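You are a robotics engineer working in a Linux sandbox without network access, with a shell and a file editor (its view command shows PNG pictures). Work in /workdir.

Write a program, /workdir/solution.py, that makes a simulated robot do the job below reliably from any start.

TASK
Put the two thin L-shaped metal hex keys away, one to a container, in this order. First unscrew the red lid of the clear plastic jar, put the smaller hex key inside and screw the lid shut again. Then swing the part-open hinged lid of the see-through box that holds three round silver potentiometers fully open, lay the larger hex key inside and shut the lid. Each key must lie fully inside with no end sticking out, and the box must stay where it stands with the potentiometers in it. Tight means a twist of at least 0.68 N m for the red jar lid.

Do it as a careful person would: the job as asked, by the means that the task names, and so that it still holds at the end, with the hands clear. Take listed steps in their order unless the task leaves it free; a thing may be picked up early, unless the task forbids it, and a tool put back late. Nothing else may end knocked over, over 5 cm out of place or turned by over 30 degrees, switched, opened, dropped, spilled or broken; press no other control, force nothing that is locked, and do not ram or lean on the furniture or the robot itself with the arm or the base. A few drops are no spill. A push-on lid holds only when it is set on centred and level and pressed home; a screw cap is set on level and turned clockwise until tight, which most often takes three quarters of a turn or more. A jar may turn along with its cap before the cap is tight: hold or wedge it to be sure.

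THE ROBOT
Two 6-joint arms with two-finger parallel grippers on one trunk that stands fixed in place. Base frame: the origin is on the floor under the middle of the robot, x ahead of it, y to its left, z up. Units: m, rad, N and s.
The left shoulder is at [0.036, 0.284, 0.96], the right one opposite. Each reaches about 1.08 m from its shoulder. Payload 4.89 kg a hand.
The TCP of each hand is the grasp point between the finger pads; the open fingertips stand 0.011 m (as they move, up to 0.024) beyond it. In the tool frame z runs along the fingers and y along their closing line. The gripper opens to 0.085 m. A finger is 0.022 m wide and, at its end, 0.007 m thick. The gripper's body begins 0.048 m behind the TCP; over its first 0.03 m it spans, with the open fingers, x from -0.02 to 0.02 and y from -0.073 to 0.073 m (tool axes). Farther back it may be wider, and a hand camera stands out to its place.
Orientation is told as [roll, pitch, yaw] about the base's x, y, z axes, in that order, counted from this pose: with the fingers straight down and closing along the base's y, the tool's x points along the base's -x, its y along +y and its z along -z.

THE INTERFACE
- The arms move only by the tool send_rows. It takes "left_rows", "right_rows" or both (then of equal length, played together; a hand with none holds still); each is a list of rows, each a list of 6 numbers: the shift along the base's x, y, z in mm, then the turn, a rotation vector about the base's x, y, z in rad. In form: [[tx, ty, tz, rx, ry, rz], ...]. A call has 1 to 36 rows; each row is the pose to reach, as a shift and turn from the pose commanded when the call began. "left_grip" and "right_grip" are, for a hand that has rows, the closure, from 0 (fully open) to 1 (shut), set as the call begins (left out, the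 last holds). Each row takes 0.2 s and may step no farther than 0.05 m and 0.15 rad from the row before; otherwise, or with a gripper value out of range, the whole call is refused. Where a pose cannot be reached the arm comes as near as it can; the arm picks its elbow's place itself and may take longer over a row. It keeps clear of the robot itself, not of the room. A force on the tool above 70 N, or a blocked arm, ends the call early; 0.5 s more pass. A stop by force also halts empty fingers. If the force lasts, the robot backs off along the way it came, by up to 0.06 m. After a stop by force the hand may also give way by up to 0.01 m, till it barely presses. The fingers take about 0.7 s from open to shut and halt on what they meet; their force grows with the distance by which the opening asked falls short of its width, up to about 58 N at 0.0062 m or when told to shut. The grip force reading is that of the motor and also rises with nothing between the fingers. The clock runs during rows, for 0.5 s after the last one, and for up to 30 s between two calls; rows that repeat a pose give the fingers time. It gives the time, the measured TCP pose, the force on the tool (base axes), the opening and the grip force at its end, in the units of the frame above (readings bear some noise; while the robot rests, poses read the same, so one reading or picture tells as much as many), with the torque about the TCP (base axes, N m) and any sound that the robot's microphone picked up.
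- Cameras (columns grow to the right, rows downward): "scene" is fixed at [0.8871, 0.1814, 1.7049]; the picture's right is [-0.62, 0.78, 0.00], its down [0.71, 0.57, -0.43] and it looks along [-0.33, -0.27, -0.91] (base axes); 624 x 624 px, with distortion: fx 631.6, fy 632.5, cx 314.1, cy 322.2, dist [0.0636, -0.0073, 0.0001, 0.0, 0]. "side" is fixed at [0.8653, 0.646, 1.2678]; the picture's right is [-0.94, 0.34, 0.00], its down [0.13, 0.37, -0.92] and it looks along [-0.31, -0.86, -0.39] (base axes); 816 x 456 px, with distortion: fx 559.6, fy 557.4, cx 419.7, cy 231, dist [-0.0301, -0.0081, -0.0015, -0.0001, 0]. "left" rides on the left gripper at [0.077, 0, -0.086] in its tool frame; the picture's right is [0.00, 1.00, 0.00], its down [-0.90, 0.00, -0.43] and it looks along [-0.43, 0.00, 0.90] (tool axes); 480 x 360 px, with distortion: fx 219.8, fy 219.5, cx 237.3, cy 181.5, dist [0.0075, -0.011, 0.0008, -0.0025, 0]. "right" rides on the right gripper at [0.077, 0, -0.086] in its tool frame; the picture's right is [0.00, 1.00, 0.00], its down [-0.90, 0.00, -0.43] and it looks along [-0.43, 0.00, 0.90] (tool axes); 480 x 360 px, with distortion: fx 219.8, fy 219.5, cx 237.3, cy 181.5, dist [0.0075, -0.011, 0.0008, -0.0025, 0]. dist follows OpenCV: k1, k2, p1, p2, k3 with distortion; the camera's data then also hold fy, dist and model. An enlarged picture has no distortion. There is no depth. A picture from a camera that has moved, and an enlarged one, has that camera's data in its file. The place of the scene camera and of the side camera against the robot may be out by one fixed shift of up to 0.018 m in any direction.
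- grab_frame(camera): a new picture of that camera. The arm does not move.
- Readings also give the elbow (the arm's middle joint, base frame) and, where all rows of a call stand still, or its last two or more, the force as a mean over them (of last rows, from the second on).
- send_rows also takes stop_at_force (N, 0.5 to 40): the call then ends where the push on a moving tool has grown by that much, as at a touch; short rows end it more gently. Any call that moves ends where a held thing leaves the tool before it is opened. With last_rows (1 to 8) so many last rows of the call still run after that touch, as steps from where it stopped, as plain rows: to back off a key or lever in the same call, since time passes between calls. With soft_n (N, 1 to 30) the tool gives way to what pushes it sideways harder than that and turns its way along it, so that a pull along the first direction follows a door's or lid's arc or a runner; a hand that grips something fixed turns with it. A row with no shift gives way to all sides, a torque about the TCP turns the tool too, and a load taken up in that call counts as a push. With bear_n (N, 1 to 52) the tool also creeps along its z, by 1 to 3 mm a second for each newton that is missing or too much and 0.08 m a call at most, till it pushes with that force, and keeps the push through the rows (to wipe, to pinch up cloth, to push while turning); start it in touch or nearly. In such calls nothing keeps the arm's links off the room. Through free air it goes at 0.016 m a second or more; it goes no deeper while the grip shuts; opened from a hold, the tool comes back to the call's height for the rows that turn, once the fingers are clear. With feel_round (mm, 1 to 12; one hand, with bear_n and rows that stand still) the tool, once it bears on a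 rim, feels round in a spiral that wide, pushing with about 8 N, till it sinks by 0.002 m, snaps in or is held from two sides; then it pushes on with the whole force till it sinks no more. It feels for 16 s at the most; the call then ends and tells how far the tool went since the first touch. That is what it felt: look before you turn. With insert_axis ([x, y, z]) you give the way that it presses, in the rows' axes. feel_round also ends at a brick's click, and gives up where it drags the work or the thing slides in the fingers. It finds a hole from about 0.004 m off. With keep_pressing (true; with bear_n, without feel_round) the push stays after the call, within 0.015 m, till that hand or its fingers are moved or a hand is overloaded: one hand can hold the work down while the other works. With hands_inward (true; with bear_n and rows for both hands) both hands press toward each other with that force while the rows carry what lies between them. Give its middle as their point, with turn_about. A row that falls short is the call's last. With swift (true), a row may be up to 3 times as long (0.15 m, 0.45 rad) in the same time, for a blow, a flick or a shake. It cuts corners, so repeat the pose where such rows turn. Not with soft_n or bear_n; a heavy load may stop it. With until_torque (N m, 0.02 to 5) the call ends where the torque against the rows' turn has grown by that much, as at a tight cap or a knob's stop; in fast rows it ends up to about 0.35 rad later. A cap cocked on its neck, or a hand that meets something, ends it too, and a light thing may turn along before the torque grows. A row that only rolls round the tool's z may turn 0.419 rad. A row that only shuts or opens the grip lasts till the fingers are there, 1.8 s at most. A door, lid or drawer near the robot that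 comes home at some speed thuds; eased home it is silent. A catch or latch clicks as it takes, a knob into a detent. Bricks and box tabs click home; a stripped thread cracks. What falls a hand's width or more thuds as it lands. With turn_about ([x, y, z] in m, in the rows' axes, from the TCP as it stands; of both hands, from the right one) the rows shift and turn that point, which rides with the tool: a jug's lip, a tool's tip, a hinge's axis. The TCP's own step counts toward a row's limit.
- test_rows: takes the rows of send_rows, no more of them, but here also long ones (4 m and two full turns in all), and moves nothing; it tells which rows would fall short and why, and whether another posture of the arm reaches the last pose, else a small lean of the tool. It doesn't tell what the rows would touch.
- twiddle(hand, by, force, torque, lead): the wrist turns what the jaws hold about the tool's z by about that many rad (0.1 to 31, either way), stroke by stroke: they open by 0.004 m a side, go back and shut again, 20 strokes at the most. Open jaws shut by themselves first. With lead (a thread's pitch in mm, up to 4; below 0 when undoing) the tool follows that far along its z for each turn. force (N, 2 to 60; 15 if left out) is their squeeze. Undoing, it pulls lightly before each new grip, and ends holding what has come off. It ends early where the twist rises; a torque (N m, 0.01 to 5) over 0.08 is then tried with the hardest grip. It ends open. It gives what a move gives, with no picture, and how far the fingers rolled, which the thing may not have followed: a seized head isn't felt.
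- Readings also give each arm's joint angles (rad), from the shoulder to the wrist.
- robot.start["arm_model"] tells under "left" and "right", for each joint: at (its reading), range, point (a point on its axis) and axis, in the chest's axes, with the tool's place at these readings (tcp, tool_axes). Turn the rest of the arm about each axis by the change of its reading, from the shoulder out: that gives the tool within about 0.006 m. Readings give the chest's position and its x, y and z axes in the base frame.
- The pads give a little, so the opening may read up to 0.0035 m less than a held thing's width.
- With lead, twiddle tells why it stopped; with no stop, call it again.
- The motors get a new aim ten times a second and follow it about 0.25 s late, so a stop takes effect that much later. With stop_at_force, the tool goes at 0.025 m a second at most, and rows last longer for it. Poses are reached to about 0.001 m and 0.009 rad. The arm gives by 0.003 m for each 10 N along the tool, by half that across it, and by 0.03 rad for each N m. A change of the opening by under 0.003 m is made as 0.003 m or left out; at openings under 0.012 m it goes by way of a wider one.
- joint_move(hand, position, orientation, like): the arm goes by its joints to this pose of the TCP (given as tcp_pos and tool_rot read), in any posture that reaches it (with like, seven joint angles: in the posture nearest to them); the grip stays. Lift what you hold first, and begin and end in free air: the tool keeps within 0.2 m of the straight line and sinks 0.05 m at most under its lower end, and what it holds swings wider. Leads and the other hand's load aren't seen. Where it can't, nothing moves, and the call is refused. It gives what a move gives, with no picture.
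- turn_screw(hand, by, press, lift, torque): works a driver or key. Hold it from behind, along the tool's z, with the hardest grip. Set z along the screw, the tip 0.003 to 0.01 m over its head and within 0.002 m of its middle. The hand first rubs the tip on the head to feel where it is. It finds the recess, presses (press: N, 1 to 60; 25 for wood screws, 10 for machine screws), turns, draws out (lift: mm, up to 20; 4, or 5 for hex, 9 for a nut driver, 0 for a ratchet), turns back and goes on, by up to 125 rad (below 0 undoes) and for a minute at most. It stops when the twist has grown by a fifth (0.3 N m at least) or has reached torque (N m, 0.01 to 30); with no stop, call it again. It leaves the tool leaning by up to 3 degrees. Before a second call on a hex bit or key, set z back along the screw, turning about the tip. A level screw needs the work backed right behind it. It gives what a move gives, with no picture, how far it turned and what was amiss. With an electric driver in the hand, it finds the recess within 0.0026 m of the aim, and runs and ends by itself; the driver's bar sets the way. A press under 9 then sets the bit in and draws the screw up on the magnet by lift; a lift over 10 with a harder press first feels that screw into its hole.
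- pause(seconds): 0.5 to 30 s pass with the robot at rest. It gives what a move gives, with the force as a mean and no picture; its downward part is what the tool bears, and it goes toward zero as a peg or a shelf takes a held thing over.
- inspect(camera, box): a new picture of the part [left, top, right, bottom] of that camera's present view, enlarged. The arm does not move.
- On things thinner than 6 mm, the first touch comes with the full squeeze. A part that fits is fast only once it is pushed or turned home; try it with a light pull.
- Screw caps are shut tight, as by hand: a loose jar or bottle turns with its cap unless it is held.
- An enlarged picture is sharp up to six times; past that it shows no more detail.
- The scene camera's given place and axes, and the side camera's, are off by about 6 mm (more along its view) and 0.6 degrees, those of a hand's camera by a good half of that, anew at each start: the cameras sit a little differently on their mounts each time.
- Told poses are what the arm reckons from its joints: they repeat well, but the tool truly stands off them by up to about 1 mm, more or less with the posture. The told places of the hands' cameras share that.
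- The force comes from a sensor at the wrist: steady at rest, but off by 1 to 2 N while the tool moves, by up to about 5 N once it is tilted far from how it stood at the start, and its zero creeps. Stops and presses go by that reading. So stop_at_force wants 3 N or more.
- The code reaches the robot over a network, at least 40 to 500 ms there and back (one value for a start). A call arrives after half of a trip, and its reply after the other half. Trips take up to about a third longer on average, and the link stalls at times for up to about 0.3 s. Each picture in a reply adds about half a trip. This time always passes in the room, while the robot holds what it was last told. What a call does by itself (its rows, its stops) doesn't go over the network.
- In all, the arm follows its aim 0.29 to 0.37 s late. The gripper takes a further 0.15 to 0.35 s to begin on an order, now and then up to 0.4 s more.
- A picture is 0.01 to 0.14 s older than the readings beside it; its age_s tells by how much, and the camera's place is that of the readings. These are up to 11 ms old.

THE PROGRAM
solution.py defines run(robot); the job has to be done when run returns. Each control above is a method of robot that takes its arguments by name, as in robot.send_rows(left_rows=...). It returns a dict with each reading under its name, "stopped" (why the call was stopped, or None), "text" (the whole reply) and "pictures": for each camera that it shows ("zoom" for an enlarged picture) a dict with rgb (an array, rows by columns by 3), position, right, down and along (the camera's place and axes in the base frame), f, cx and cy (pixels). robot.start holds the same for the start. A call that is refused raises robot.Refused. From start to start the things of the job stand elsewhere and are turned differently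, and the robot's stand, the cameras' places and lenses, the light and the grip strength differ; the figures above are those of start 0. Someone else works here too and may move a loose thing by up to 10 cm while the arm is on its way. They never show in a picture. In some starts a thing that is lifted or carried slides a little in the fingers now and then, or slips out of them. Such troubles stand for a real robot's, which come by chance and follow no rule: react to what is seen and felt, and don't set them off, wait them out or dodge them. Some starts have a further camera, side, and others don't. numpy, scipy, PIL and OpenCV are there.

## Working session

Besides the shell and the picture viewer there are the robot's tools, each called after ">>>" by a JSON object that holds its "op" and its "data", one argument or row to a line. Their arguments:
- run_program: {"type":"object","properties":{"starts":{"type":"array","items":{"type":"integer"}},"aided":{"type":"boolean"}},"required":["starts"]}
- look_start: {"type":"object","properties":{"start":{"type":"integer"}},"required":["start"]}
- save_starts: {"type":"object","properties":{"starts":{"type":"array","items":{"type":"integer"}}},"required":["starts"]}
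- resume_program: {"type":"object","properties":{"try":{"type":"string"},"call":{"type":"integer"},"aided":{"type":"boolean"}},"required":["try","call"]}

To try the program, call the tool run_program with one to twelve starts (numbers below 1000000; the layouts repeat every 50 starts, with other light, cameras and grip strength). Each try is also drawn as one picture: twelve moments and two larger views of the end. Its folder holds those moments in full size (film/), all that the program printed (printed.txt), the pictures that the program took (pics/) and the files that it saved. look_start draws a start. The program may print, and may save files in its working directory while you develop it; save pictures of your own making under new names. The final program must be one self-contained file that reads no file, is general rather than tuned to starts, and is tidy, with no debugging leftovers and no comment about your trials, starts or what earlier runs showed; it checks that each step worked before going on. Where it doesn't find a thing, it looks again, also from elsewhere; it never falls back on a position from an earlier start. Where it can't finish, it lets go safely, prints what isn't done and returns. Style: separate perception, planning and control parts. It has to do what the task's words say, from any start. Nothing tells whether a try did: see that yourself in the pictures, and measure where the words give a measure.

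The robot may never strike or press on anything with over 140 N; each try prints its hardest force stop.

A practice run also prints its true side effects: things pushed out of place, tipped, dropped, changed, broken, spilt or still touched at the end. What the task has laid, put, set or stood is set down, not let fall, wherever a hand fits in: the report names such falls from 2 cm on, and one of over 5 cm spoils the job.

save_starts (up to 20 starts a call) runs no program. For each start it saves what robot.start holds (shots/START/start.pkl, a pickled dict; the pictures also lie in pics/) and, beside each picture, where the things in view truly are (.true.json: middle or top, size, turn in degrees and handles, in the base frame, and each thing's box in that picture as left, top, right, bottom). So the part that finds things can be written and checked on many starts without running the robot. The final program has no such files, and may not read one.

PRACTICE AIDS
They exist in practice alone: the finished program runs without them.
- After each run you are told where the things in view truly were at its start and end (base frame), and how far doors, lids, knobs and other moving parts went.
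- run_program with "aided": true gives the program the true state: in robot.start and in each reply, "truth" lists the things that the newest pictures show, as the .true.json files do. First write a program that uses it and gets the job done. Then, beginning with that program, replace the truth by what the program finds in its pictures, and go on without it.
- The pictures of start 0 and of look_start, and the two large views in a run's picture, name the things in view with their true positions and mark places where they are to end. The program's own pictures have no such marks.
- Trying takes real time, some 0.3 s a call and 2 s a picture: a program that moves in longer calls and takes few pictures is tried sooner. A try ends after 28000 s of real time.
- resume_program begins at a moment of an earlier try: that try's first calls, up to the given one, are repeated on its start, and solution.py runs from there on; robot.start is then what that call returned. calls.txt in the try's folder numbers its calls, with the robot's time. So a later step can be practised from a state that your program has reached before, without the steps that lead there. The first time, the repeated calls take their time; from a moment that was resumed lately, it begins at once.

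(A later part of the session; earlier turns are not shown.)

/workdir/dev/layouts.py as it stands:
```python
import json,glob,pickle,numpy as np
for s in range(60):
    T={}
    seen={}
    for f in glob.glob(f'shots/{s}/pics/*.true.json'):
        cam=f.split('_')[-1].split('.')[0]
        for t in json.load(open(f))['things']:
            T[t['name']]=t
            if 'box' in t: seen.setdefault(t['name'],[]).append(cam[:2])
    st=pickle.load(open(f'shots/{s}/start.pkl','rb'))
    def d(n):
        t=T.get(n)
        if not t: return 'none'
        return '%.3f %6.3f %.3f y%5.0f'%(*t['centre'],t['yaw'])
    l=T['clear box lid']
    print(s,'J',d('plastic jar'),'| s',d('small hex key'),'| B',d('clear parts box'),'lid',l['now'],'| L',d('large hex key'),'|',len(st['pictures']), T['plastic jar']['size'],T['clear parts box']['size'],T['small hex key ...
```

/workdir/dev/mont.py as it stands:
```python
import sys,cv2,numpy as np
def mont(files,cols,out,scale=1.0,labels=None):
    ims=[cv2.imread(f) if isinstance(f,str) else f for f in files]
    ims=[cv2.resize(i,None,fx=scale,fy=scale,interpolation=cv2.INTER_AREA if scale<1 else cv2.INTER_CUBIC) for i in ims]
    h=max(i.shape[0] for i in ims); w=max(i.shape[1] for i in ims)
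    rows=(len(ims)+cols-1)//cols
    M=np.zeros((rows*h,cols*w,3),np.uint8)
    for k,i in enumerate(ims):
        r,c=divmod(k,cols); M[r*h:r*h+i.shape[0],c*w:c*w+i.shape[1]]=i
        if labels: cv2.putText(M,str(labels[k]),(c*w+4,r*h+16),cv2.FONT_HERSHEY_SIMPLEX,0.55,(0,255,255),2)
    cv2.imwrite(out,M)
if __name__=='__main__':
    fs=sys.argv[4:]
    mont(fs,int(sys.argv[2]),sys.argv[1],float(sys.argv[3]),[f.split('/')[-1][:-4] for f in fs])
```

```bash
cd /workdir && python dev/layouts.py | cut -c1-170; cat shots/0/pics/000_scene.true.json | head -c 5000
```

```text
0 J 0.820 -0.170 0.903 y  -90 | s 0.792 -0.084 0.862 y  159 | B 0.820  0.030 0.878 y  -90 lid 49.7 | L 0.741  0.186 0.862 y  -84 | 4 [0.08, 0.08, 0.086] [0.105, 0.062, 0.
1 J 0.870 -0.220 0.903 y  -90 | s 0.760 -0.247 0.862 y  -34 | B 0.870 -0.020 0.878 y  -90 lid 49.7 | L 0.745 -0.002 0.862 y   77 | 4 [0.08, 0.08, 0.086] [0.105, 0.062, 0.
2 J 0.820 -0.170 0.903 y  -90 | s 0.715 -0.249 0.862 y  178 | B 0.820  0.030 0.878 y  -90 lid 49.7 | L 0.691 -0.086 0.862 y    3 | 4 [0.08, 0.08, 0.086] [0.105, 0.062, 0.
3 J 0.820 -0.170 0.903 y  -90 | s 0.910 -0.075 0.862 y  101 | B 0.820  0.030 0.878 y  -90 lid 49.7 | L 0.689  0.030 0.862 y   92 | 4 [0.08, 0.08, 0.086] [0.105, 0.062, 0.
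4 J 0.770 -0.220 0.903 y  -90 | s 0.777  0.095 0.862 y   19 | B 0.770 -0.020 0.878 y  -90 lid 49.7 | L 0.768  0.174 0.862 y   73 | 4 [0.08, 0.08, 0.086] [0.105, 0.062, 0.
5 J 0.820 -0.120 0.903 y  -90 | s 0.709  0.093 0.862 y -179 | B 0.820  0.080 0.878 y  -90 lid 49.7 | L 0.851 -0.028 0.862 y   30 | 4 [0.08, 0.08, 0.086] [0.105, 0.062, 0.
6 J 0.770 -0.170 0.903 y  -90 | s 0.857 -0.126 0.862 y   22 | B 0.770  0.030 0.878 y  -90 lid 49.7 | L 0.715  0.134 0.862 y  -18 | 4 [0.08, 0.08, 0.086] [0.105, 0.062, 0.
7 J 0.820 -0.220 0.903 y  -90 | s 0.699 -0.290 0.862 y   22 | B 0.820 -0.020 0.878 y  -90 lid 49.7 | L 0.683  0.041 0.862 y  151 | 4 [0.08, 0.08, 0.086] [0.105, 0.062, 0.
8 J 0.820 -0.220 0.903 y  -90 | s 0.768 -0.347 0.862 y  -31 | B 0.820 -0.020 0.878 y  -90 lid 49.7 | L 0.895  0.082 0.862 y    7 | 4 [0.08, 0.08, 0.086] [0.105, 0.062, 0.
9 J 0.820 -0.170 0.903 y  -90 | s 0.755 -0.269 0.862 y  -82 | B 0.820  0.030 0.878 y  -90 lid 49.7 | L 0.869  0.201 0.862 y   52 | 4 [0.08, 0.08, 0.086] [0.105, 0.062, 0.
10 J 0.870 -0.170 0.903 y  -90 | s 0.951 -0.012 0.862 y -152 | B 0.870  0.030 0.878 y  -90 lid 49.7 | L 0.943  0.167 0.862 y  -28 | 4 [0.08, 0.08, 0.086] [0.105, 0.062, 0
11 J 0.770 -0.220 0.903 y  -90 | s 0.649 -0.104 0.862 y  -69 | B 0.770 -0.020 0.878 y  -90 lid 49.7 | L 0.628  0.145 0.862 y   41 | 4 [0.08, 0.08, 0.086] [0.105, 0.062, 0
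12 J 0.770 -0.170 0.903 y  -90 | s 0.741 -0.304 0.862 y   79 | B 0.770  0.030 0.878 y  -90 lid 49.7 | L 0.796  0.235 0.862 y  -27 | 4 [0.08, 0.08, 0.086] [0.105, 0.062, 0
13 J 0.870 -0.170 0.903 y  -90 | s 0.792 -0.047 0.862 y  -81 | B 0.870  0.030 0.878 y  -90 lid 49.7 | L 0.775  0.211 0.862 y  -22 | 4 [0.08, 0.08, 0.086] [0.105, 0.062, 0
14 J 0.870 -0.220 0.903 y  -90 | s 0.764 -0.016 0.862 y  125 | B 0.870 -0.020 0.878 y  -90 lid 49.7 | L 0.742 -0.086 0.862 y   41 | 4 [0.08, 0.08, 0.086] [0.105, 0.062, 0
15 J 0.820 -0.120 0.903 y  -90 | s 0.894  0.079 0.862 y   38 | B 0.820  0.080 0.878 y  -90 lid 49.7 | L 0.734  0.243 0.862 y    5 | 4 [0.08, 0.08, 0.086] [0.105, 0.062, 0
16 J 0.820 -0.170 0.903 y  -90 | s 0.866 -0.095 0.862 y  175 | B 0.820  0.030 0.878 y  -90 lid 49.7 | L 0.692  0.212 0.862 y  135 | 4 [0.08, 0.08, 0.086] [0.105, 0.062, 0
17 J 0.820 -0.170 0.903 y  -90 | s 0.923 -0.140 0.862 y  105 | B 0.820  0.030 0.878 y  -90 lid 49.7 | L 0.823  0.233 0.862 y   83 | 4 [0.08, 0.08, 0.086] [0.105, 0.062, 0
18 J 0.820 -0.170 0.903 y  -90 | s 0.708 -0.038 0.862 y -147 | B 0.820  0.030 0.878 y  -90 lid 49.7 | L 0.750  0.207 0.862 y  110 | 4 [0.08, 0.08, 0.086] [0.105, 0.062, 0
19 J 0.770 -0.170 0.903 y  -90 | s 0.691 -0.053 0.862 y   27 | B 0.770  0.030 0.878 y  -90 lid 49.7 | L 0.838  0.229 0.862 y  145 | 4 [0.08, 0.08, 0.086] [0.105, 0.062, 0
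20 J 0.770 -0.170 0.903 y  -90 | s 0.776 -0.078 0.862 y  103 | B 0.770  0.030 0.878 y  -90 lid 49.7 | L 0.654  0.012 0.862 y   -6 | 4 [0.08, 0.08, 0.086] [0.105, 0.062, 0
21 J 0.820 -0.220 0.903 y  -90 | s 0.732 -0.285 0.862 y -105 | B 0.820 -0.020 0.878 y  -90 lid 49.7 | L 0.729 -0.022 0.862 y -106 | 4 [0.08, 0.08, 0.086] [0.105, 0.062, 0
22 J 0.870 -0.170 0.903 y  -90 | s 0.935  0.108 0.862 y   13 | B 0.870  0.030 0.878 y  -90 lid 49.7 | L 0.887  0.175 0.862 y -138 | 4 [0.08, 0.08, 0.086] [0.105, 0.062, 0
23 J 0.870 -0.120 0.903 y  -90 | s 0.759 -0.117 0.862 y  138 | B 0.870  0.080 0.878 y  -90 lid 49.7 | L 0.850  0.248 0.862 y -166 | 4 [0.08, 0.08, 0.086] [0.105, 0.062, 0
24 J 0.870 -0.170 0.903 y  -90 | s 0.742 -0.216 0.862 y   89 | B 0.870  0.030 0.878 y  -90 lid 49.7 | L 0.734  0.061 0.862 y  113 | 4 [0.08, 0.08, 0.086] [0.105, 0.062, 0
25 J 0.770 -0.220 0.903 y  -90 | s 0.799 -0.304 0.862 y  -51 | B 0.770 -0.020 0.878 y  -90 lid 49.7 | L 0.721  0.153 0.862 y  -25 | 4 [0.08, 0.08, 0.086] [0.105, 0.062, 0
26 J 0.770 -0.120 0.903 y  -90 | s 0.871 -0.070 0.862 y  -25 | B 0.770  0.080 0.878 y  -90 lid 49.7 | L 0.849  0.169 0.862 y  168 | 4 [0.08, 0.08, 0.086] [0.105, 0.062, 0
27 J 0.820 -0.120 0.903 y  -90 | s 0.898  0.052 0.862 y  156 | B 0.820  0.080 0.878 y  -90 lid 49.7 | L 0.723  0.209 0.862 y  141 | 4 [0.08, 0.08, 0.086] [0.105, 0.062, 0
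28 J 0.870 -0.170 0.903 y  -90 | s 0.734 -0.221 0.862 y -124 | B 0.870  0.030 0.878 y  -90 lid 49.7 | L 0.851  0.221 0.862 y   61 | 4 [0.08, 0.08, 0.086] [0.105, 0.062, 0
29 J 0.820 -0.220 0.903 y  -90 | s 0.691 -0.064 0.862 y -142 | B 0.820 -0.020 0.878 y  -90 lid 49.7 | L 0.800  0.118 0.862 y   69 | 4 [0.08, 0.08, 0.086] [0.105, 0.062, 0
30 J 0.820 -0.170 0.903 y  -90 | s 0.673  0.045 0.862 y  -63 | B 0.820  0.030 0.878 y  -90 lid 49.7 | L 0.764  0.140 0.862 y  -76 | 4 [0.08, 0.08, 0.086] [0.105, 0.062, 0
31 J 0.820 -0.170 0.903 y  -90 | s 0.710 -0.048 0.862 y -145 | B 0.820  0.030 0.878 y  -90 lid 49.7 | L 0.725  0.025 0.862 y   37 | 4 [0.08, 0.08, 0.086] [0.105, 0.062, 0
32 J 0.770 -0.170 0.903 y  -90 | s 0.761 -0.070 0.862 y  111 | B 0.770  0.030 0.878 y  -90 lid 49.7 | L 0.628  0.191 0.862 y  -95 | 4 [0.08, 0.08, 0.086] [0.105, 0.062, 0
33 J 0.820 -0.170 0.903 y  -90 | s 0.913 -0.121 0.862 y  -52 | B 0.820  0.030 0.878 y  -90 lid 49.7 | L 0.857  0.158 0.862 y -170 | 4 [0.08, 0.08, 0.086] [0.105, 0.062, 0
34 J 0.820 -0.120 0.903 y  -90 | s 0.813 -0.212 0.862 y  -61 | B 0.820  0.080 0.878 y  -90 lid 49.7 | L 0.675  0.151 0.862 y  108 | 4 [0.08, 0.08, 0.086] [0.105, 0.062, 0
35 J 0.820 -0.170 0.903 y  -90 | s 0.920 -0.089 0.862 y   81 | B 0.820  0.030 0.878 y  -90 lid 49.7 | L 0.827  0.177 0.862 y  -23 | 4 [0.08, 0.08, 0.086] [0.105, 0.062, 0
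36 J 0.770 -0.170 0.903 y  -90 | s 0.854 -0.043 0.862 y    0 | B 0.770  0.030 0.878 y  -90 lid 49.7 | L 0.679 -0.030 0.862 y -127 | 4 [0.08, 0.08, 0.086] [0.105, 0.062, 0
37 J 0.820 -0.170 0.903 y  -90 | s 0.898 -0.069 0.862 y   50 | B 0.820  0.030 0.878 y  -90 lid 49.7 | L 0.847  0.220 0.862 y -165 | 4 [0.08, 0.08, 0.086] [0.105, 0.062, 0
38 J 0.820 -0.220 0.903 y  -90 | s 0.683  0.005 0.862 y  -24 | B 0.820 -0.020 0.878 y  -90 lid 49.7 | L 0.688 -0.072 0.862 y   95 | 4 [0.08, 0.08, 0.086] [0.105, 0.062, 0
39 J 0.820 -0.170 0.903 y  -90 | s 0.838  0.127 0.862 y -158 | B 0.820  0.030 0.878 y  -90 lid 49.7 | L 0.678 -0.026 0.862 y  179 | 4 [0.08, 0.08, 0.086] [0.105, 0.062, 0
40 J 0.820 -0.170 0.903 y  -90 | s 0.729 -0.230 0.862 y  -44 | B 0.820  0.030 0.878 y  -90 lid 49.7 | L 0.859  0.190 0.862 y  -36 | 4 [0.08, 0.08, 0.086] [0.105, 0.062, 0
41 J 0.820 -0.170 0.903 y  -90 | s 0.730  0.114 0.862 y   53 | B 0.820  0.030 0.878 y  -90 lid 49.7 | L 0.827  0.150 0.862 y  117 | 4 [0.08, 0.08, 0.086] [0.105, 0.062, 0
42 J 0.870 -0.120 0.903 y  -90 | s 0.795  0.056 0.862 y  -25 | B 0.870  0.080 0.878 y  -90 lid 49.7 | L 0.757  0.237 0.862 y -144 | 4 [0.08, 0.08, 0.086] [0.105, 0.062, 0
43 J 0.770 -0.120 0.903 y  -90 | s 0.634  0.042 0.862 y -100 | B 0.770  0.080 0.878 y  -90 lid 49.7 | L 0.662 -0.011 0.862 y   87 | 4 [0.08, 0.08, 0.086] [0.105, 0.062, 0
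44 J 0.770 -0.220 0.903 y  -90 | s 0.635 -0.012 0.862 y -168 | B 0.770 -0.020 0.878 y  -90 lid 49.7 | L 0.750  0.124 0.862 y  -52 | 4 [0.08, 0.08, 0.086] [0.105, 0.062, 0
45 J 0.770 -0.220 0.903 y  -90 | s 0.849 -0.060 0.862 y   56 | B 0.770 -0.020 0.878 y  -90 lid 49.7 | L 0.671  0.150 0.862 y -144 | 4 [0.08, 0.08, 0.086] [0.105, 0.062, 0
46 J 0.820 -0.220 0.903 y  -90 | s 0.812 -0.337 0.862 y  -73 | B 0.820 -0.020 0.878 y  -90 lid 49.7 | L 0.825  0.099 0.862 y  -69 | 4 [0.08, 0.08, 0.086] [0.105, 0.062, 0
47 J 0.820 -0.170 0.903 y  -90 | s 0.806  0.142 0.862 y -150 | B 0.820  0.030 0.878 y  -90 lid 49.7 | L 0.883  0.141 0.862 y  117 | 4 [0.08, 0.08, 0.086] [0.105, 0.062, 0
48 J 0.820 -0.170 0.903 y  -90 | s 0.899 -0.152 0.862 y  -12 | B 0.820  0.030 0.878 y  -90 lid 49.7 | L 0.803  0.135 0.862 y  -82 | 4 [0.08, 0.08, 0.086] [0.105, 0.062, 0
49 J 0.770 -0.170 0.903 y  -90 | s 0.778 -0.276 0.862 y  -84 | B 0.770  0.030 0.878 y  -90 lid 49.7 | L 0.645  0.088 0.862 y   -5 | 4 [0.08, 0.08, 0.086] [0.105, 0.062, 0
50 J 0.820 -0.170 0.903 y  -90 | s 0.792 -0.084 0.862 y  159 | B 0.820  0.030 0.878 y  -90 lid 49.7 | L 0.741  0.186 0.862 y  -84 | 4 [0.08, 0.08, 0.086] [0.105, 0.062, 0
51 J 0.870 -0.220 0.903 y  -90 | s 0.760 -0.247 0.862 y  -34 | B 0.870 -0.020 0.878 y  -90 lid 49.7 | L 0.745 -0.002 0.862 y   77 | 4 [0.08, 0.08, 0.086] [0.105, 0.062, 0
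52 J 0.820 -0.170 0.903 y  -90 | s 0.715 -0.249 0.862 y  178 | B 0.820  0.030 0.878 y  -90 lid 49.7 | L 0.691 -0.086 0.862 y    3 | 4 [0.08, 0.08, 0.086] [0.105, 0.062, 0
53 J 0.820 -0.170 0.903 y  -90 | s 0.910 -0.075 0.862 y  101 | B 0.820  0.030 0.878 y  -90 lid 49.7 | L 0.689  0.030 0.862 y   92 | 4 [0.08, 0.08, 0.086] [0.105, 0.062, 0
54 J 0.770 -0.220 0.903 y  -90 | s 0.777  0.095 0.862 y   19 | B 0.770 -0.020 0.878 y  -90 lid 49.7 | L 0.768  0.174 0.862 y   73 | 4 [0.08, 0.08, 0.086] [0.105, 0.062, 0
55 J 0.820 -0.120 0.903 y  -90 | s 0.709  0.093 0.862 y -179 | B 0.820  0.080 0.878 y  -90 lid 49.7 | L 0.851 -0.028 0.862 y   30 | 4 [0.08, 0.08, 0.086] [0.105, 0.062, 0
56 J 0.770 -0.170 0.903 y  -90 | s 0.857 -0.126 0.862 y   22 | B 0.770  0.030 0.878 y  -90 lid 49.7 | L 0.715  0.134 0.862 y  -18 | 4 [0.08, 0.08, 0.086] [0.105, 0.062, 0
57 J 0.820 -0.220 0.903 y  -90 | s 0.699 -0.290 0.862 y   22 | B 0.820 -0.020 0.878 y  -90 lid 49.7 | L 0.683  0.041 0.862 y  151 | 4 [0.08, 0.08, 0.086] [0.105, 0.062, 0
58 J 0.820 -0.220 0.903 y  -90 | s 0.768 -0.347 0.862 y  -31 | B 0.820 -0.020 0.878 y  -90 lid 49.7 | L 0.895  0.082 0.862 y    7 | 4 [0.08, 0.08, 0.086] [0.105, 0.062, 0
59 J 0.820 -0.170 0.903 y  -90 | s 0.755 -0.269 0.862 y  -82 | B 0.820  0.030 0.878 y  -90 lid 49.7 | L 0.869  0.201 0.862 y   52 | 4 [0.08, 0.08, 0.086] [0.105, 0.062, 0
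{"time_s": 0.0, "things": [{"name": "plastic jar", "centre": [0.82, -0.17, 0.903], "size": [0.08, 0.08, 0.086], "yaw": -90.0, "tilt": 0, "foot_top_z": [0.86, 0.946], "box": [98, 374, 166, 436]}, {"name": "small hex key", "centre": [0.792, -0.084, 0.862], "size": [0.035, 0.04, 0.004], "yaw": 159.0, "tilt": 0, "foot_top_z": [0.86, 0.864], "box": [179, 424, 208, 442]}, {"name": "clear box lid", "centre": [0.831, 0.03, 0.922], "handles": [[0.808, 0.03, 0.949]], "moves": "turns", "axis": [0.0, 1.0, 0.0], "pivot": [0.851, 0.03, 0.897], "now": 49.7, "shut_open": [0.0, 120.0], "box": [194, 454, 276, 543]}, {"name": "large hex key", "centre": [0.741, 0.186, 0.862], "size": [0.053, 0.054, 0.004], "yaw": -84.0, "tilt": 0, "foot_top_z": [0.86, 0.864], "box": [362, 506, 386, 558]}, {"name": "clear parts box", "centre": [0.82, 0.03, 0.878], "size": [0.105, 0.062, 0.036], "yaw": -90.0, "tilt": 0, "foot_top_z": [0.86, 0.896], "box": [197, 451, 290, 545]}, {"name": "red jar lid", "centre": [0.82, -0.17, 0.94], "size": [0.074, 0.073, 0.018], "yaw": -90.0, "tilt": 0, "foot_top_z": [0.931, 0.949], "box": [90, 361, 152, 420]}, {"name": "tape hook", "centre": [0.743, 0.352, 0.872], "moves": "slides", "axis": [0.0, -1.0, 0.0], "now": -0.0, "shut_open": [0.0, 0.045], "box": [485, 615, 496, 626]}, {"name": "small tape measure", "centre": [0.765, 0.384, 0.873], "size": [0.06, 0.056, 0.026], "yaw": -90.0, "tilt": 0, "foot_top_z": [0.86, 0.886], "box": [475, 620, 534, 649]}, {"name": "vice jaw", "centre": [0.621, 0.42, 0.812], "moves": "slides", "axis": [-1.0, 0.0, 0.0], "now": -0.0, "shut_open": [0.0, 0.1], "box": [507, 517, 642, 637]}, {"name": "potentiometer shaft", "centre": [0.823, 0.062, 0.887], "moves": "turns", "axis": [0.0, 0.0, -1.0], "pivot": [0.823, 0.062, 0.883], "now": -0.0, "shut_open":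 [0.0, 300.0], "box": [258, 511, 263, 517]}, {"name": "volume potentiometer", "centre": [0.82, 0.062, 0.873], "size": [0.024, 0.03, 0.019], "yaw": -90.0, "tilt": 0, "foot_top_z": [0.864, 0.883], "box": [252, 501, 275, 527]}, {"name": "potentiometer shaft", "centre": [0.823, 0.031, 0.887], "moves": "turns", "axis": [0.0, 0.0, -1.0], "pivot": [0.823, 0.031, 0.883], "now": 0.0, "shut_open": [0.0, 300.0], "box": [240, 495, 245, 502]}, {"name": "potentiometer shaft", "centre": [0.823, 0.0, 0.887], "moves": "turns", "axis": [0.0, 0.0, -1.0], "pivot": [0.823, 0.0, 0.883], "now": -0.0, "shut_open": [0.0, 300.0], "box": [221, 480, 227, 486]}]}
```

View /workdir/shots/0/pics/000_scene.png

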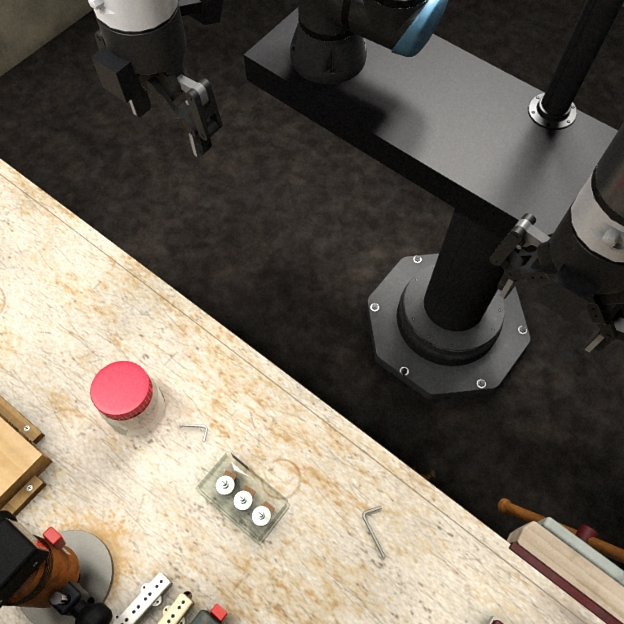

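```bash
cd /workdir && python dev/mont.py dev/m1.png 3 0.8 shots/{10,22,8,43,26,47}/pics/000_scene.png && ls runs/004_start0 runs/009_start0 runs/010_start0 runs/008_start0 | tr '\n' ' '
```

```text
runs/004_start0: calls.txt film film.png l_box0.pkl l_box0.png l_box1.pkl l_box1.png l_box2.pkl l_box2.png l_key.pkl l_key.png pics printed.txt r_jar.pkl r_jar.png r_key.pkl r_key.png solution.py z_left_box0.pkl z_left_box0.png z_left_box1.pkl z_left_box1.png z_left_box2.pkl z_left_box2.png z_left_key.pkl z_left_key.png z_right_jar.pkl z_right_jar.png z_right_key.pkl z_right_key.png z_scene_box.pkl z_scene_box.png z_side_box.pkl z_side_box.png z_side_jar.pkl z_side_jar.png  runs/008_start0: calls.txt film film.png l_1.pkl l_1.png pics printed.txt r_1.pkl r_1.png solution.py z_1.pkl z_1.png  runs/009_start0: a_0.pkl a_0.png a_120.pkl a_120.png a_50.pkl a_50.png b_0.pkl b_0.png b_120.pkl b_120.png b_50.pkl b_50.png calls.txt d_0.pkl d_0.png d_120.pkl d_120.png d_50.pkl d_50.png film film.png pics printed.txt s_0.pkl s_0.png s_120.pkl s_120.png s_50.pkl s_50.png solution.py  runs/010_start0: calls.txt film film.png k0.pkl k0.png k1.pkl k1.png k2.pkl k2.png k3.pkl k3.png k4.pkl k4.png k5.pkl k5.png k6.pkl k6.png k7.pkl k7.png pics printed.txt solution.py 
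```

View /workdir/dev/m1.png

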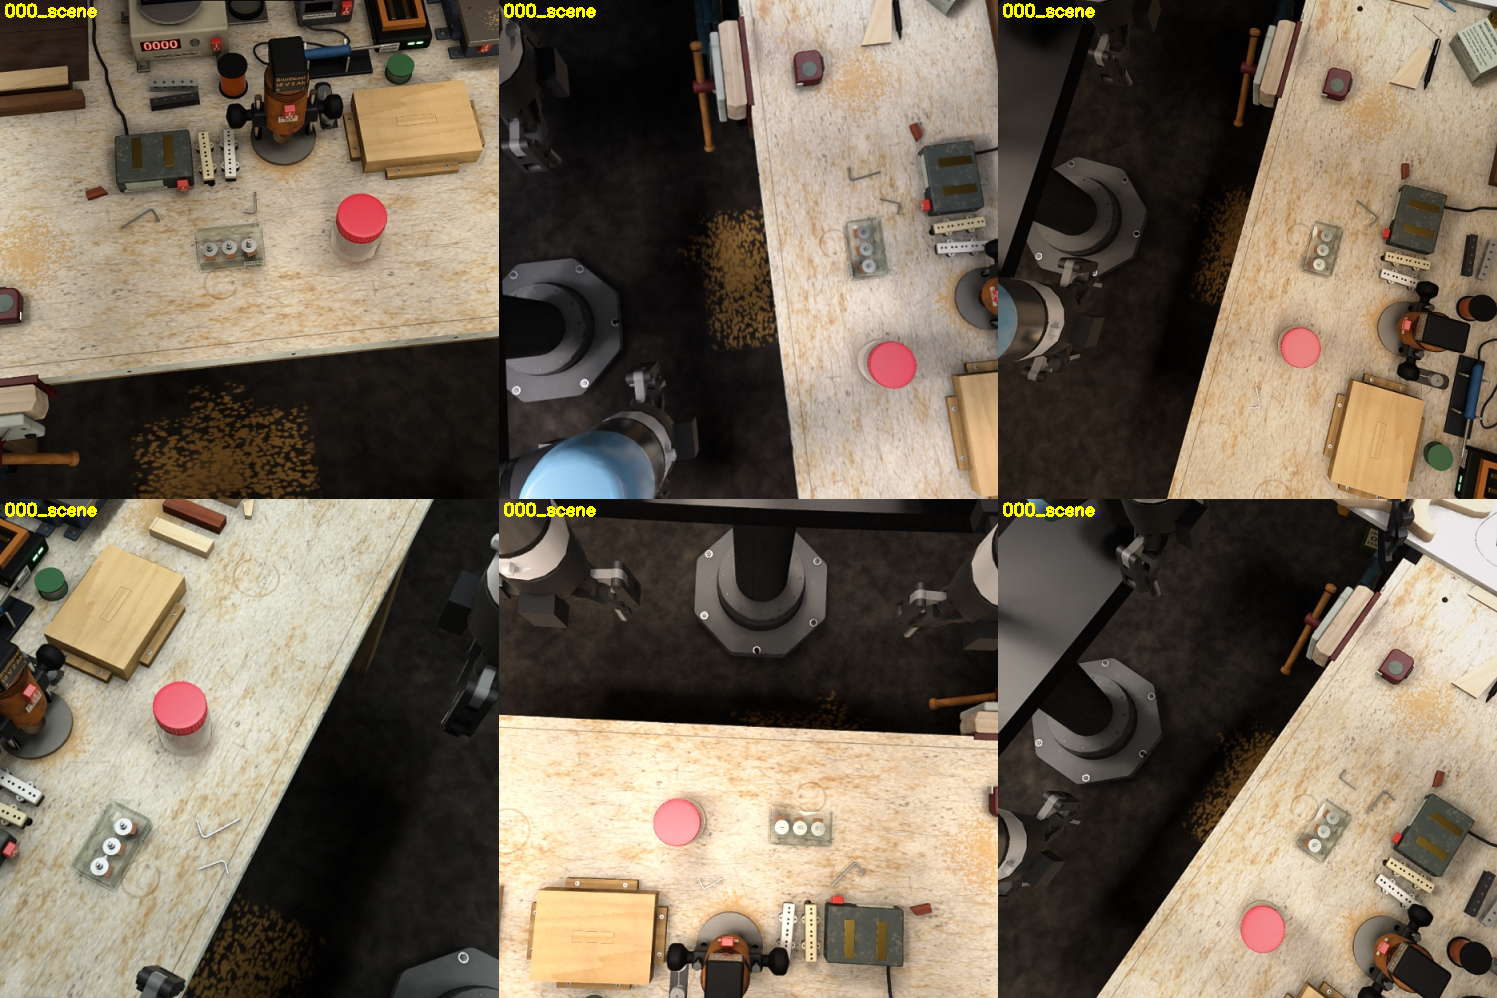

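```bash
cd /workdir && python -c "
import pickle,numpy as np
np.set_printoptions(precision=4,suppress=True)
for s in (0,7):
  st=pickle.load(open(f'shots/{s}/start.pkl','rb'))
  print([k for k in st])
  for h in ('left','right'):
    m=st['arm_model'][h]
    print(h)
    for i in range(7): print(m['at'][i],m['range'][i],m['point'][i],m['axis'][i])
    print(m['tcp'],m['tool_axes'])
  print({k:v for k,v in st['pictures']['left'].items() if k!='rgb'})
for s in range(0,60,4):
  st=pickle.load(open(f'shots/{s}/start.pkl','rb')); print(s,st['left_tcp_pos'],st['left_tool_rot'],st['right_tcp_pos'],st['pictures']['scene']['position'],st['pictures']['scene']['f'],st['pictures']['left']['f'],st['pictures']['left']['rgb'].shape,st['pictures']['scene']['rgb'].shape)
"; grep -n "" runs/008_start0/solution.py | sed -n '100,175p'; tail -5 runs/008_start0/calls.txt
```

```text
['stopped', 'text', 't', 'left_tcp_pos', 'left_tool_rot', 'left_force', 'left_ft_torque', 'left_width', 'left_grasp_force', 'left_joint angles', 'left_elbow', 'right_tcp_pos', 'right_tool_rot', 'right_force', 'right_ft_torque', 'right_width', 'right_grasp_force', 'right_joint angles', 'right_elbow', 'chest position', 'chest axes', 'pictures', 'arm_model']
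left
0.17226 [-2.96706, 2.96706] [0.06, 0.42, 0.0] [0.0, 0.0, -1.0]
0.00367 [-1.65806, 1.95477] [0.0364, 0.284, 0.0] [0.1714, 0.9852, 0.0]
0.0 [0.0, 0.0] [0.0364, 0.284, 0.0] [0.0, 0.0, 0.0]
1.51704 [0.03491, 2.86234] [0.0603, 0.4128, 0.425] [0.1714, 0.9852, 0.0]
1.52053 [-1.15192, 4.76475] [0.4461, 0.3457, 0.4446] [-0.1714, -0.9852, 0.0]
1.5708 [-2.96706, 2.96706] [0.4243, 0.2206, 0.4446] [0.9852, -0.1714, -0.0001]
0.17471 [-3.05433, 3.05433] [0.5228, 0.2035, 0.3446] [0.0001, -0.0001, 1.0]
[0.5228, 0.2035, 0.2026] [[-1.0, -0.0026, 0.0001], [-0.0026, 1.0, 0.0001], [-0.0001, 0.0001, -1.0]]
right
0.06912 [-2.96706, 2.96706] [0.06, -0.42, 0.0] [0.0, 0.0, 1.0]
0.10036 [-1.65806, 1.95477] [0.0505, -0.2823, 0.0] [-0.069, 0.9976, 0.0]
0.0 [0.0, 0.0] [0.0505, -0.2823, 0.0] [0.0, 0.0, 0.0]
1.41075 [0.03491, 2.86234] [0.102, -0.4101, 0.4229] [-0.069, 0.9976, 0.0]
1.51041 [-1.15192, 4.76475] [0.4923, -0.3831, 0.4463] [0.069, -0.9976, 0.0]
1.57027 [-2.96706, 2.96706] [0.4836, -0.2564, 0.4463] [-0.9976, -0.069, 0.0007]
0.06981 [-3.05433, 3.05433] [0.5833, -0.2494, 0.3462] [-0.0007, 0.0005, -1.0]
[0.5832, -0.2494, 0.2041] [[-1.0, 0.0007, 0.0007], [0.0007, 1.0, 0.0005], [-0.0007, 0.0005, -1.0]]
{'position': array([0.4462, 0.2037, 1.2485]), 'right': array([-0.0031,  1.    ,  0.0002]), 'down': array([0.9021, 0.0027, 0.4314]), 'along': array([ 0.4314,  0.0015, -0.9021]), 'f': 219.8, 'cx': 237.3, 'cy': 181.5, 'fy': 219.5, 'dist': array([ 0.0075, -0.011 ,  0.0008, -0.0025,  0.    ]), 'model': 'radial', 'age_s': 0.089}
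['stopped', 'text', 't', 'left_tcp_pos', 'left_tool_rot', 'left_force', 'left_ft_torque', 'left_width', 'left_grasp_force', 'left_joint angles', 'left_elbow', 'right_tcp_pos', 'right_tool_rot', 'right_force', 'right_ft_torque', 'right_width', 'right_grasp_force', 'right_joint angles', 'right_elbow', 'chest position', 'chest axes', 'pictures', 'arm_model']
left
0.27 [-2.96706, 2.96706] [0.06, 0.42, 0.0] [0.0, 0.0, -1.0]
-0.10978 [-1.65806, 1.95477] [0.0232, 0.287, 0.0] [0.2667, 0.9638, 0.0]
0.0 [0.0, 0.0] [0.0232, 0.287, 0.0] [0.0, 0.0, 0.0]
1.41633 [0.03491, 2.86234] [0.0133, 0.4257, 0.4224] [0.2667, 0.9638, 0.0]
1.3076 [-1.15192, 4.76475] [0.378, 0.3247, 0.5248] [-0.2667, -0.9638, 0.0]
1.57045 [-2.96706, 2.96706] [0.3441, 0.2023, 0.5248] [0.9638, -0.2667, 0.001]
0.27 [-3.05433, 3.05433] [0.4406, 0.1756, 0.4249] [-0.0009, 0.0006, 1.0]
[0.4407, 0.1755, 0.2829] [[-1.0, 0.0, -0.0009], [0.0, 1.0, -0.0006], [0.0009, -0.0006, -1.0]]
right
0.05812 [-2.96706, 2.96706] [0.06, -0.42, 0.0] [0.0, 0.0, 1.0]
-0.07906 [-1.65806, 1.95477] [0.052, -0.2822, 0.0] [-0.058, 0.9983, 0.0]
0.0 [0.0, 0.0] [0.052, -0.2822, 0.0] [0.0, 0.0, 0.0]
1.39033 [0.03491, 2.86234] [0.0261, -0.415, 0.4237] [-0.058, 0.9983, 0.0]
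1.31092 [-1.15192, 4.76475] [0.4043, -0.393, 0.5243] [0.058, -0.9983, 0.0]
1.57062 [-2.96706, 2.96706] [0.397, -0.2662, 0.5243] [-0.9983, -0.058, 0.0004]
0.05934 [-3.05433, 3.05433] [0.4968, -0.2604, 0.4242] [-0.0004, 0.0001, -1.0]
[0.4967, -0.2604, 0.2822] [[-1.0, 0.0013, 0.0004], [0.0013, 1.0, 0.0001], [-0.0004, 0.0001, -1.0]]
{'position': array([0.3635, 0.1752, 1.3286]), 'right': array([0.0004, 1.    , 0.0001]), 'down': array([ 0.9026, -0.0005,  0.4305]), 'along': array([ 0.4305, -0.    , -0.9026]), 'f': 219.8, 'cx': 237.3, 'cy': 181.5, 'fy': 219.5, 'dist': array([ 0.0075, -0.011 ,  0.0008, -0.0025,  0.    ]), 'model': 'radial', 'age_s': 0.036}
0 [0.5226, 0.2033, 1.1626] [0.0, 0.0, 0.002] [0.583, -0.2496, 1.1642] [0.8871 0.1814 1.7049] 631.6 219.8 (360, 480, 3) (624, 624, 3)
4 [0.5698, 0.2526, 1.1838] [0.0, 0.0, 0.0] [0.5239, -0.2013, 1.1626] [0.9074 0.1383 1.7188] 588.5 219.8 (360, 480, 3) (624, 624, 3)
8 [0.4566, 0.1281, 1.2173] [0.0, 0.0, 0.0] [0.5029, -0.2477, 1.2282] [ 0.7155 -0.1807  1.8523] 599.2 219.8 (360, 480, 3) (624, 624, 3)
12 [0.5249, 0.1969, 1.1716] [0.0, 0.0, 0.0] [0.481, -0.2878, 1.2052] [0.7607 0.0792 1.8117] 557.6 219.8 (360, 480, 3) (624, 624, 3)
16 [0.5117, 0.2287, 1.2054] [0.0, 0.0, 0.0] [0.4492, -0.153, 1.1981] [ 0.8742 -0.1043  1.7396] 645.7 219.8 (360, 480, 3) (624, 624, 3)
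20 [0.5382, 0.1565, 1.1674] [0.0, 0.0, 0.0] [0.5261, -0.194, 1.1962] [ 0.7055 -0.1169  1.7352] 807.9 219.8 (360, 480, 3) (624, 624, 3)
24 [0.4582, 0.1236, 1.2164] [0.002, 0.0, 0.002] [0.5586, -0.273, 1.1686] [0.913  0.1217 1.7592] 670.1 219.8 (360, 480, 3) (624, 624, 3)
28 [0.4555, 0.132, 1.2274] [0.0, 0.0, 0.0] [0.5117, -0.2283, 1.1683] [ 0.8763 -0.0451  1.7799] 617.5 219.8 (360, 480, 3) (624, 624, 3)
32 [0.5057, 0.2419, 1.1671] [0.002, 0.0, 0.0] [0.4435, -0.1682, 1.2552] [0.4981 0.1567 1.7918] 633.7 219.8 (360, 480, 3) (624, 624, 3)
36 [0.5658, 0.2058, 1.174] [0.0, 0.0, 0.0] [0.423, -0.2142, 1.2537] [0.4331 0.2017 1.7905] 842.1 219.8 (360, 480, 3) (624, 624, 3)
40 [0.5098, 0.2338, 1.1834] [0.0, -0.002, 0.0] [0.4807, -0.2887, 1.1912] [0.8111 0.206  1.7858] 591.2 219.8 (360, 480, 3) (624, 624, 3)
44 [0.4621, 0.1068, 1.2196] [0.0, 0.0, 0.0] [0.5039, -0.2453, 1.1701] [ 0.7625 -0.1683  1.7501] 619.6 219.8 (360, 480, 3) (624, 624, 3)
48 [0.5214, 0.2059, 1.1748] [0.0, 0.0, 0.0] [0.4283, -0.2031, 1.2572] [ 0.8577 -0.2419  1.801 ] 645.1 219.8 (360, 480, 3) (624, 624, 3)
52 [0.5226, 0.2026, 1.1825] [0.0, 0.002, 0.002] [0.417, -0.2258, 1.2633] [ 0.6222 -0.118   1.8431] 560.8 219.8 (360, 480, 3) (624, 624, 3)
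56 [0.4402, 0.1767, 1.2551] [-0.002, -0.002, 0.0] [0.5672, -0.3357, 1.1883] [ 0.4373 -0.2727  1.8205] 830.9 219.8 (360, 480, 3) (624, 624, 3)
100:def tr(b,*names):
101:    for n in names:
102:        t=b.truth[n]; print('   ',n,t['centre'],t.get('yaw'),t.get('tilt'),t.get('foot_top_z'),t.get('now'))
103:def run(robot):
104:    b=Bot(robot)
105:    ch=np.array(robot.start['chest position'])
106:    K={h:Kin(robot.start['arm_model'][h],ch) for h in('left','right')}
107:    T=b.truth
108:    jar=np.array(T['plastic jar']['centre'])
109:    psi=D(-30)
110:    R=Rz(psi)@Ry(D(-75))@Rz(np.pi)@R0
111:    a=R[:,2]
112:    hold=np.r_[jar[:2],0.898]-a*0.004
113:    pre=hold-a*0.12+[0,0,0.10]
114:    b.move('right',[0.7,-0.35,1.15])
115:    q,ok=K['left'].ik(pre,R,[0.6,0.6,1.2,0.3,-1.5,0]); print(q,ok)
116:    o=b.upd(robot.joint_move(hand='left',position=list(pre),orientation=list(R2rpy(R)),like=[q[0],q[1],0,*q[2:]]))
117:    b.sync('left'); b.show('left')
118:    b.move('left',hold-a*0.07,R)
119:    b.move('left',hold,R,step=0.01,stop_at_force=5)
120:    b.grip('left',1.0)
121:    top=np.r_[jar[:2],0.949]
122:    A=lambda d: Rz(psi+D(d))@R0
123:    b.move('right',top+[0,0,0.08],A(-48))
124:    b.move('right',top+[0,0,0.0],step=0.01,stop_at_force=5)
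125:    p=top.copy()
126:    for i in range(8):
127:        b.grip('right',1.0,tag='grip'); f0=b.last['right_force'][2]
128:        p=p+[0,0,0.0008]
129:        b.move('right',p,A(48),tag='turn'); tr(b,'red jar lid','plastic jar')
130:        f1=b.last['right_force'][2]
131:        b.move('right',p+[0,0,0.005],step=0.002,tag='pull'); tr(b,'red jar lid','plastic jar')
132:        b.show('left')
133:        if b.last['right_force'][2]>-3: break
134:        b.move('right',p,tag='back')
135:        b.grip('right',0.0)
136:        b.move('right',p,A(-48),astep=0.3,tag='return')
137:    b.move('right',p+[0,0,0.05],step=0.01,tag='lift'); tr(b,'red jar lid','plastic jar')
138:    b.zoom_at('side',jar+[-0.01,0,0.05],0.08,'z_1')
139:    b.pic('left','l_1')
140:    b.pic('right','r_1')
141:    b.move('right',R=A(0))
142:    b.move('right',p+[0,0,0.012],step=0.01)
143:    b.move('right',R=A(48))
144:    b.move('right',p-[0,0,0.01],step=0.002,stop_at_force=4,tag='set'); tr(b,'red jar lid','plastic jar')
145:    for i in range(8):
146:        o=b.move('right',b.cmd['right'][0]-[0,0,0.0008],A(-48),astep=0.1,until_torque=1.0,tag='screw'); tr(b,'red jar lid','plastic jar')
147:        if o['stopped']: break
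148:        b.grip('right',0.0)
149:        b.move('right',None,A(48),astep=0.3,tag='return')
150:        b.grip('right',1.0,tag='grip')
151:    b.upd(robot.pause(seconds=1)); b.show('right'); b.show('left')
152:    b.grip('right',0.0)
153:    b.move('right',top+[0,0,0.08])
154:    b.grip('left',0.0)
155:    b.move('left',hold-a*0.07,R)
156:    tr(b,'red jar lid','plastic jar')
45 99.2 s pause
46 100.8 s send_rows
47 102.0 s send_rows
48 103.2 s send_rows
49 104.4 s send_rows
```

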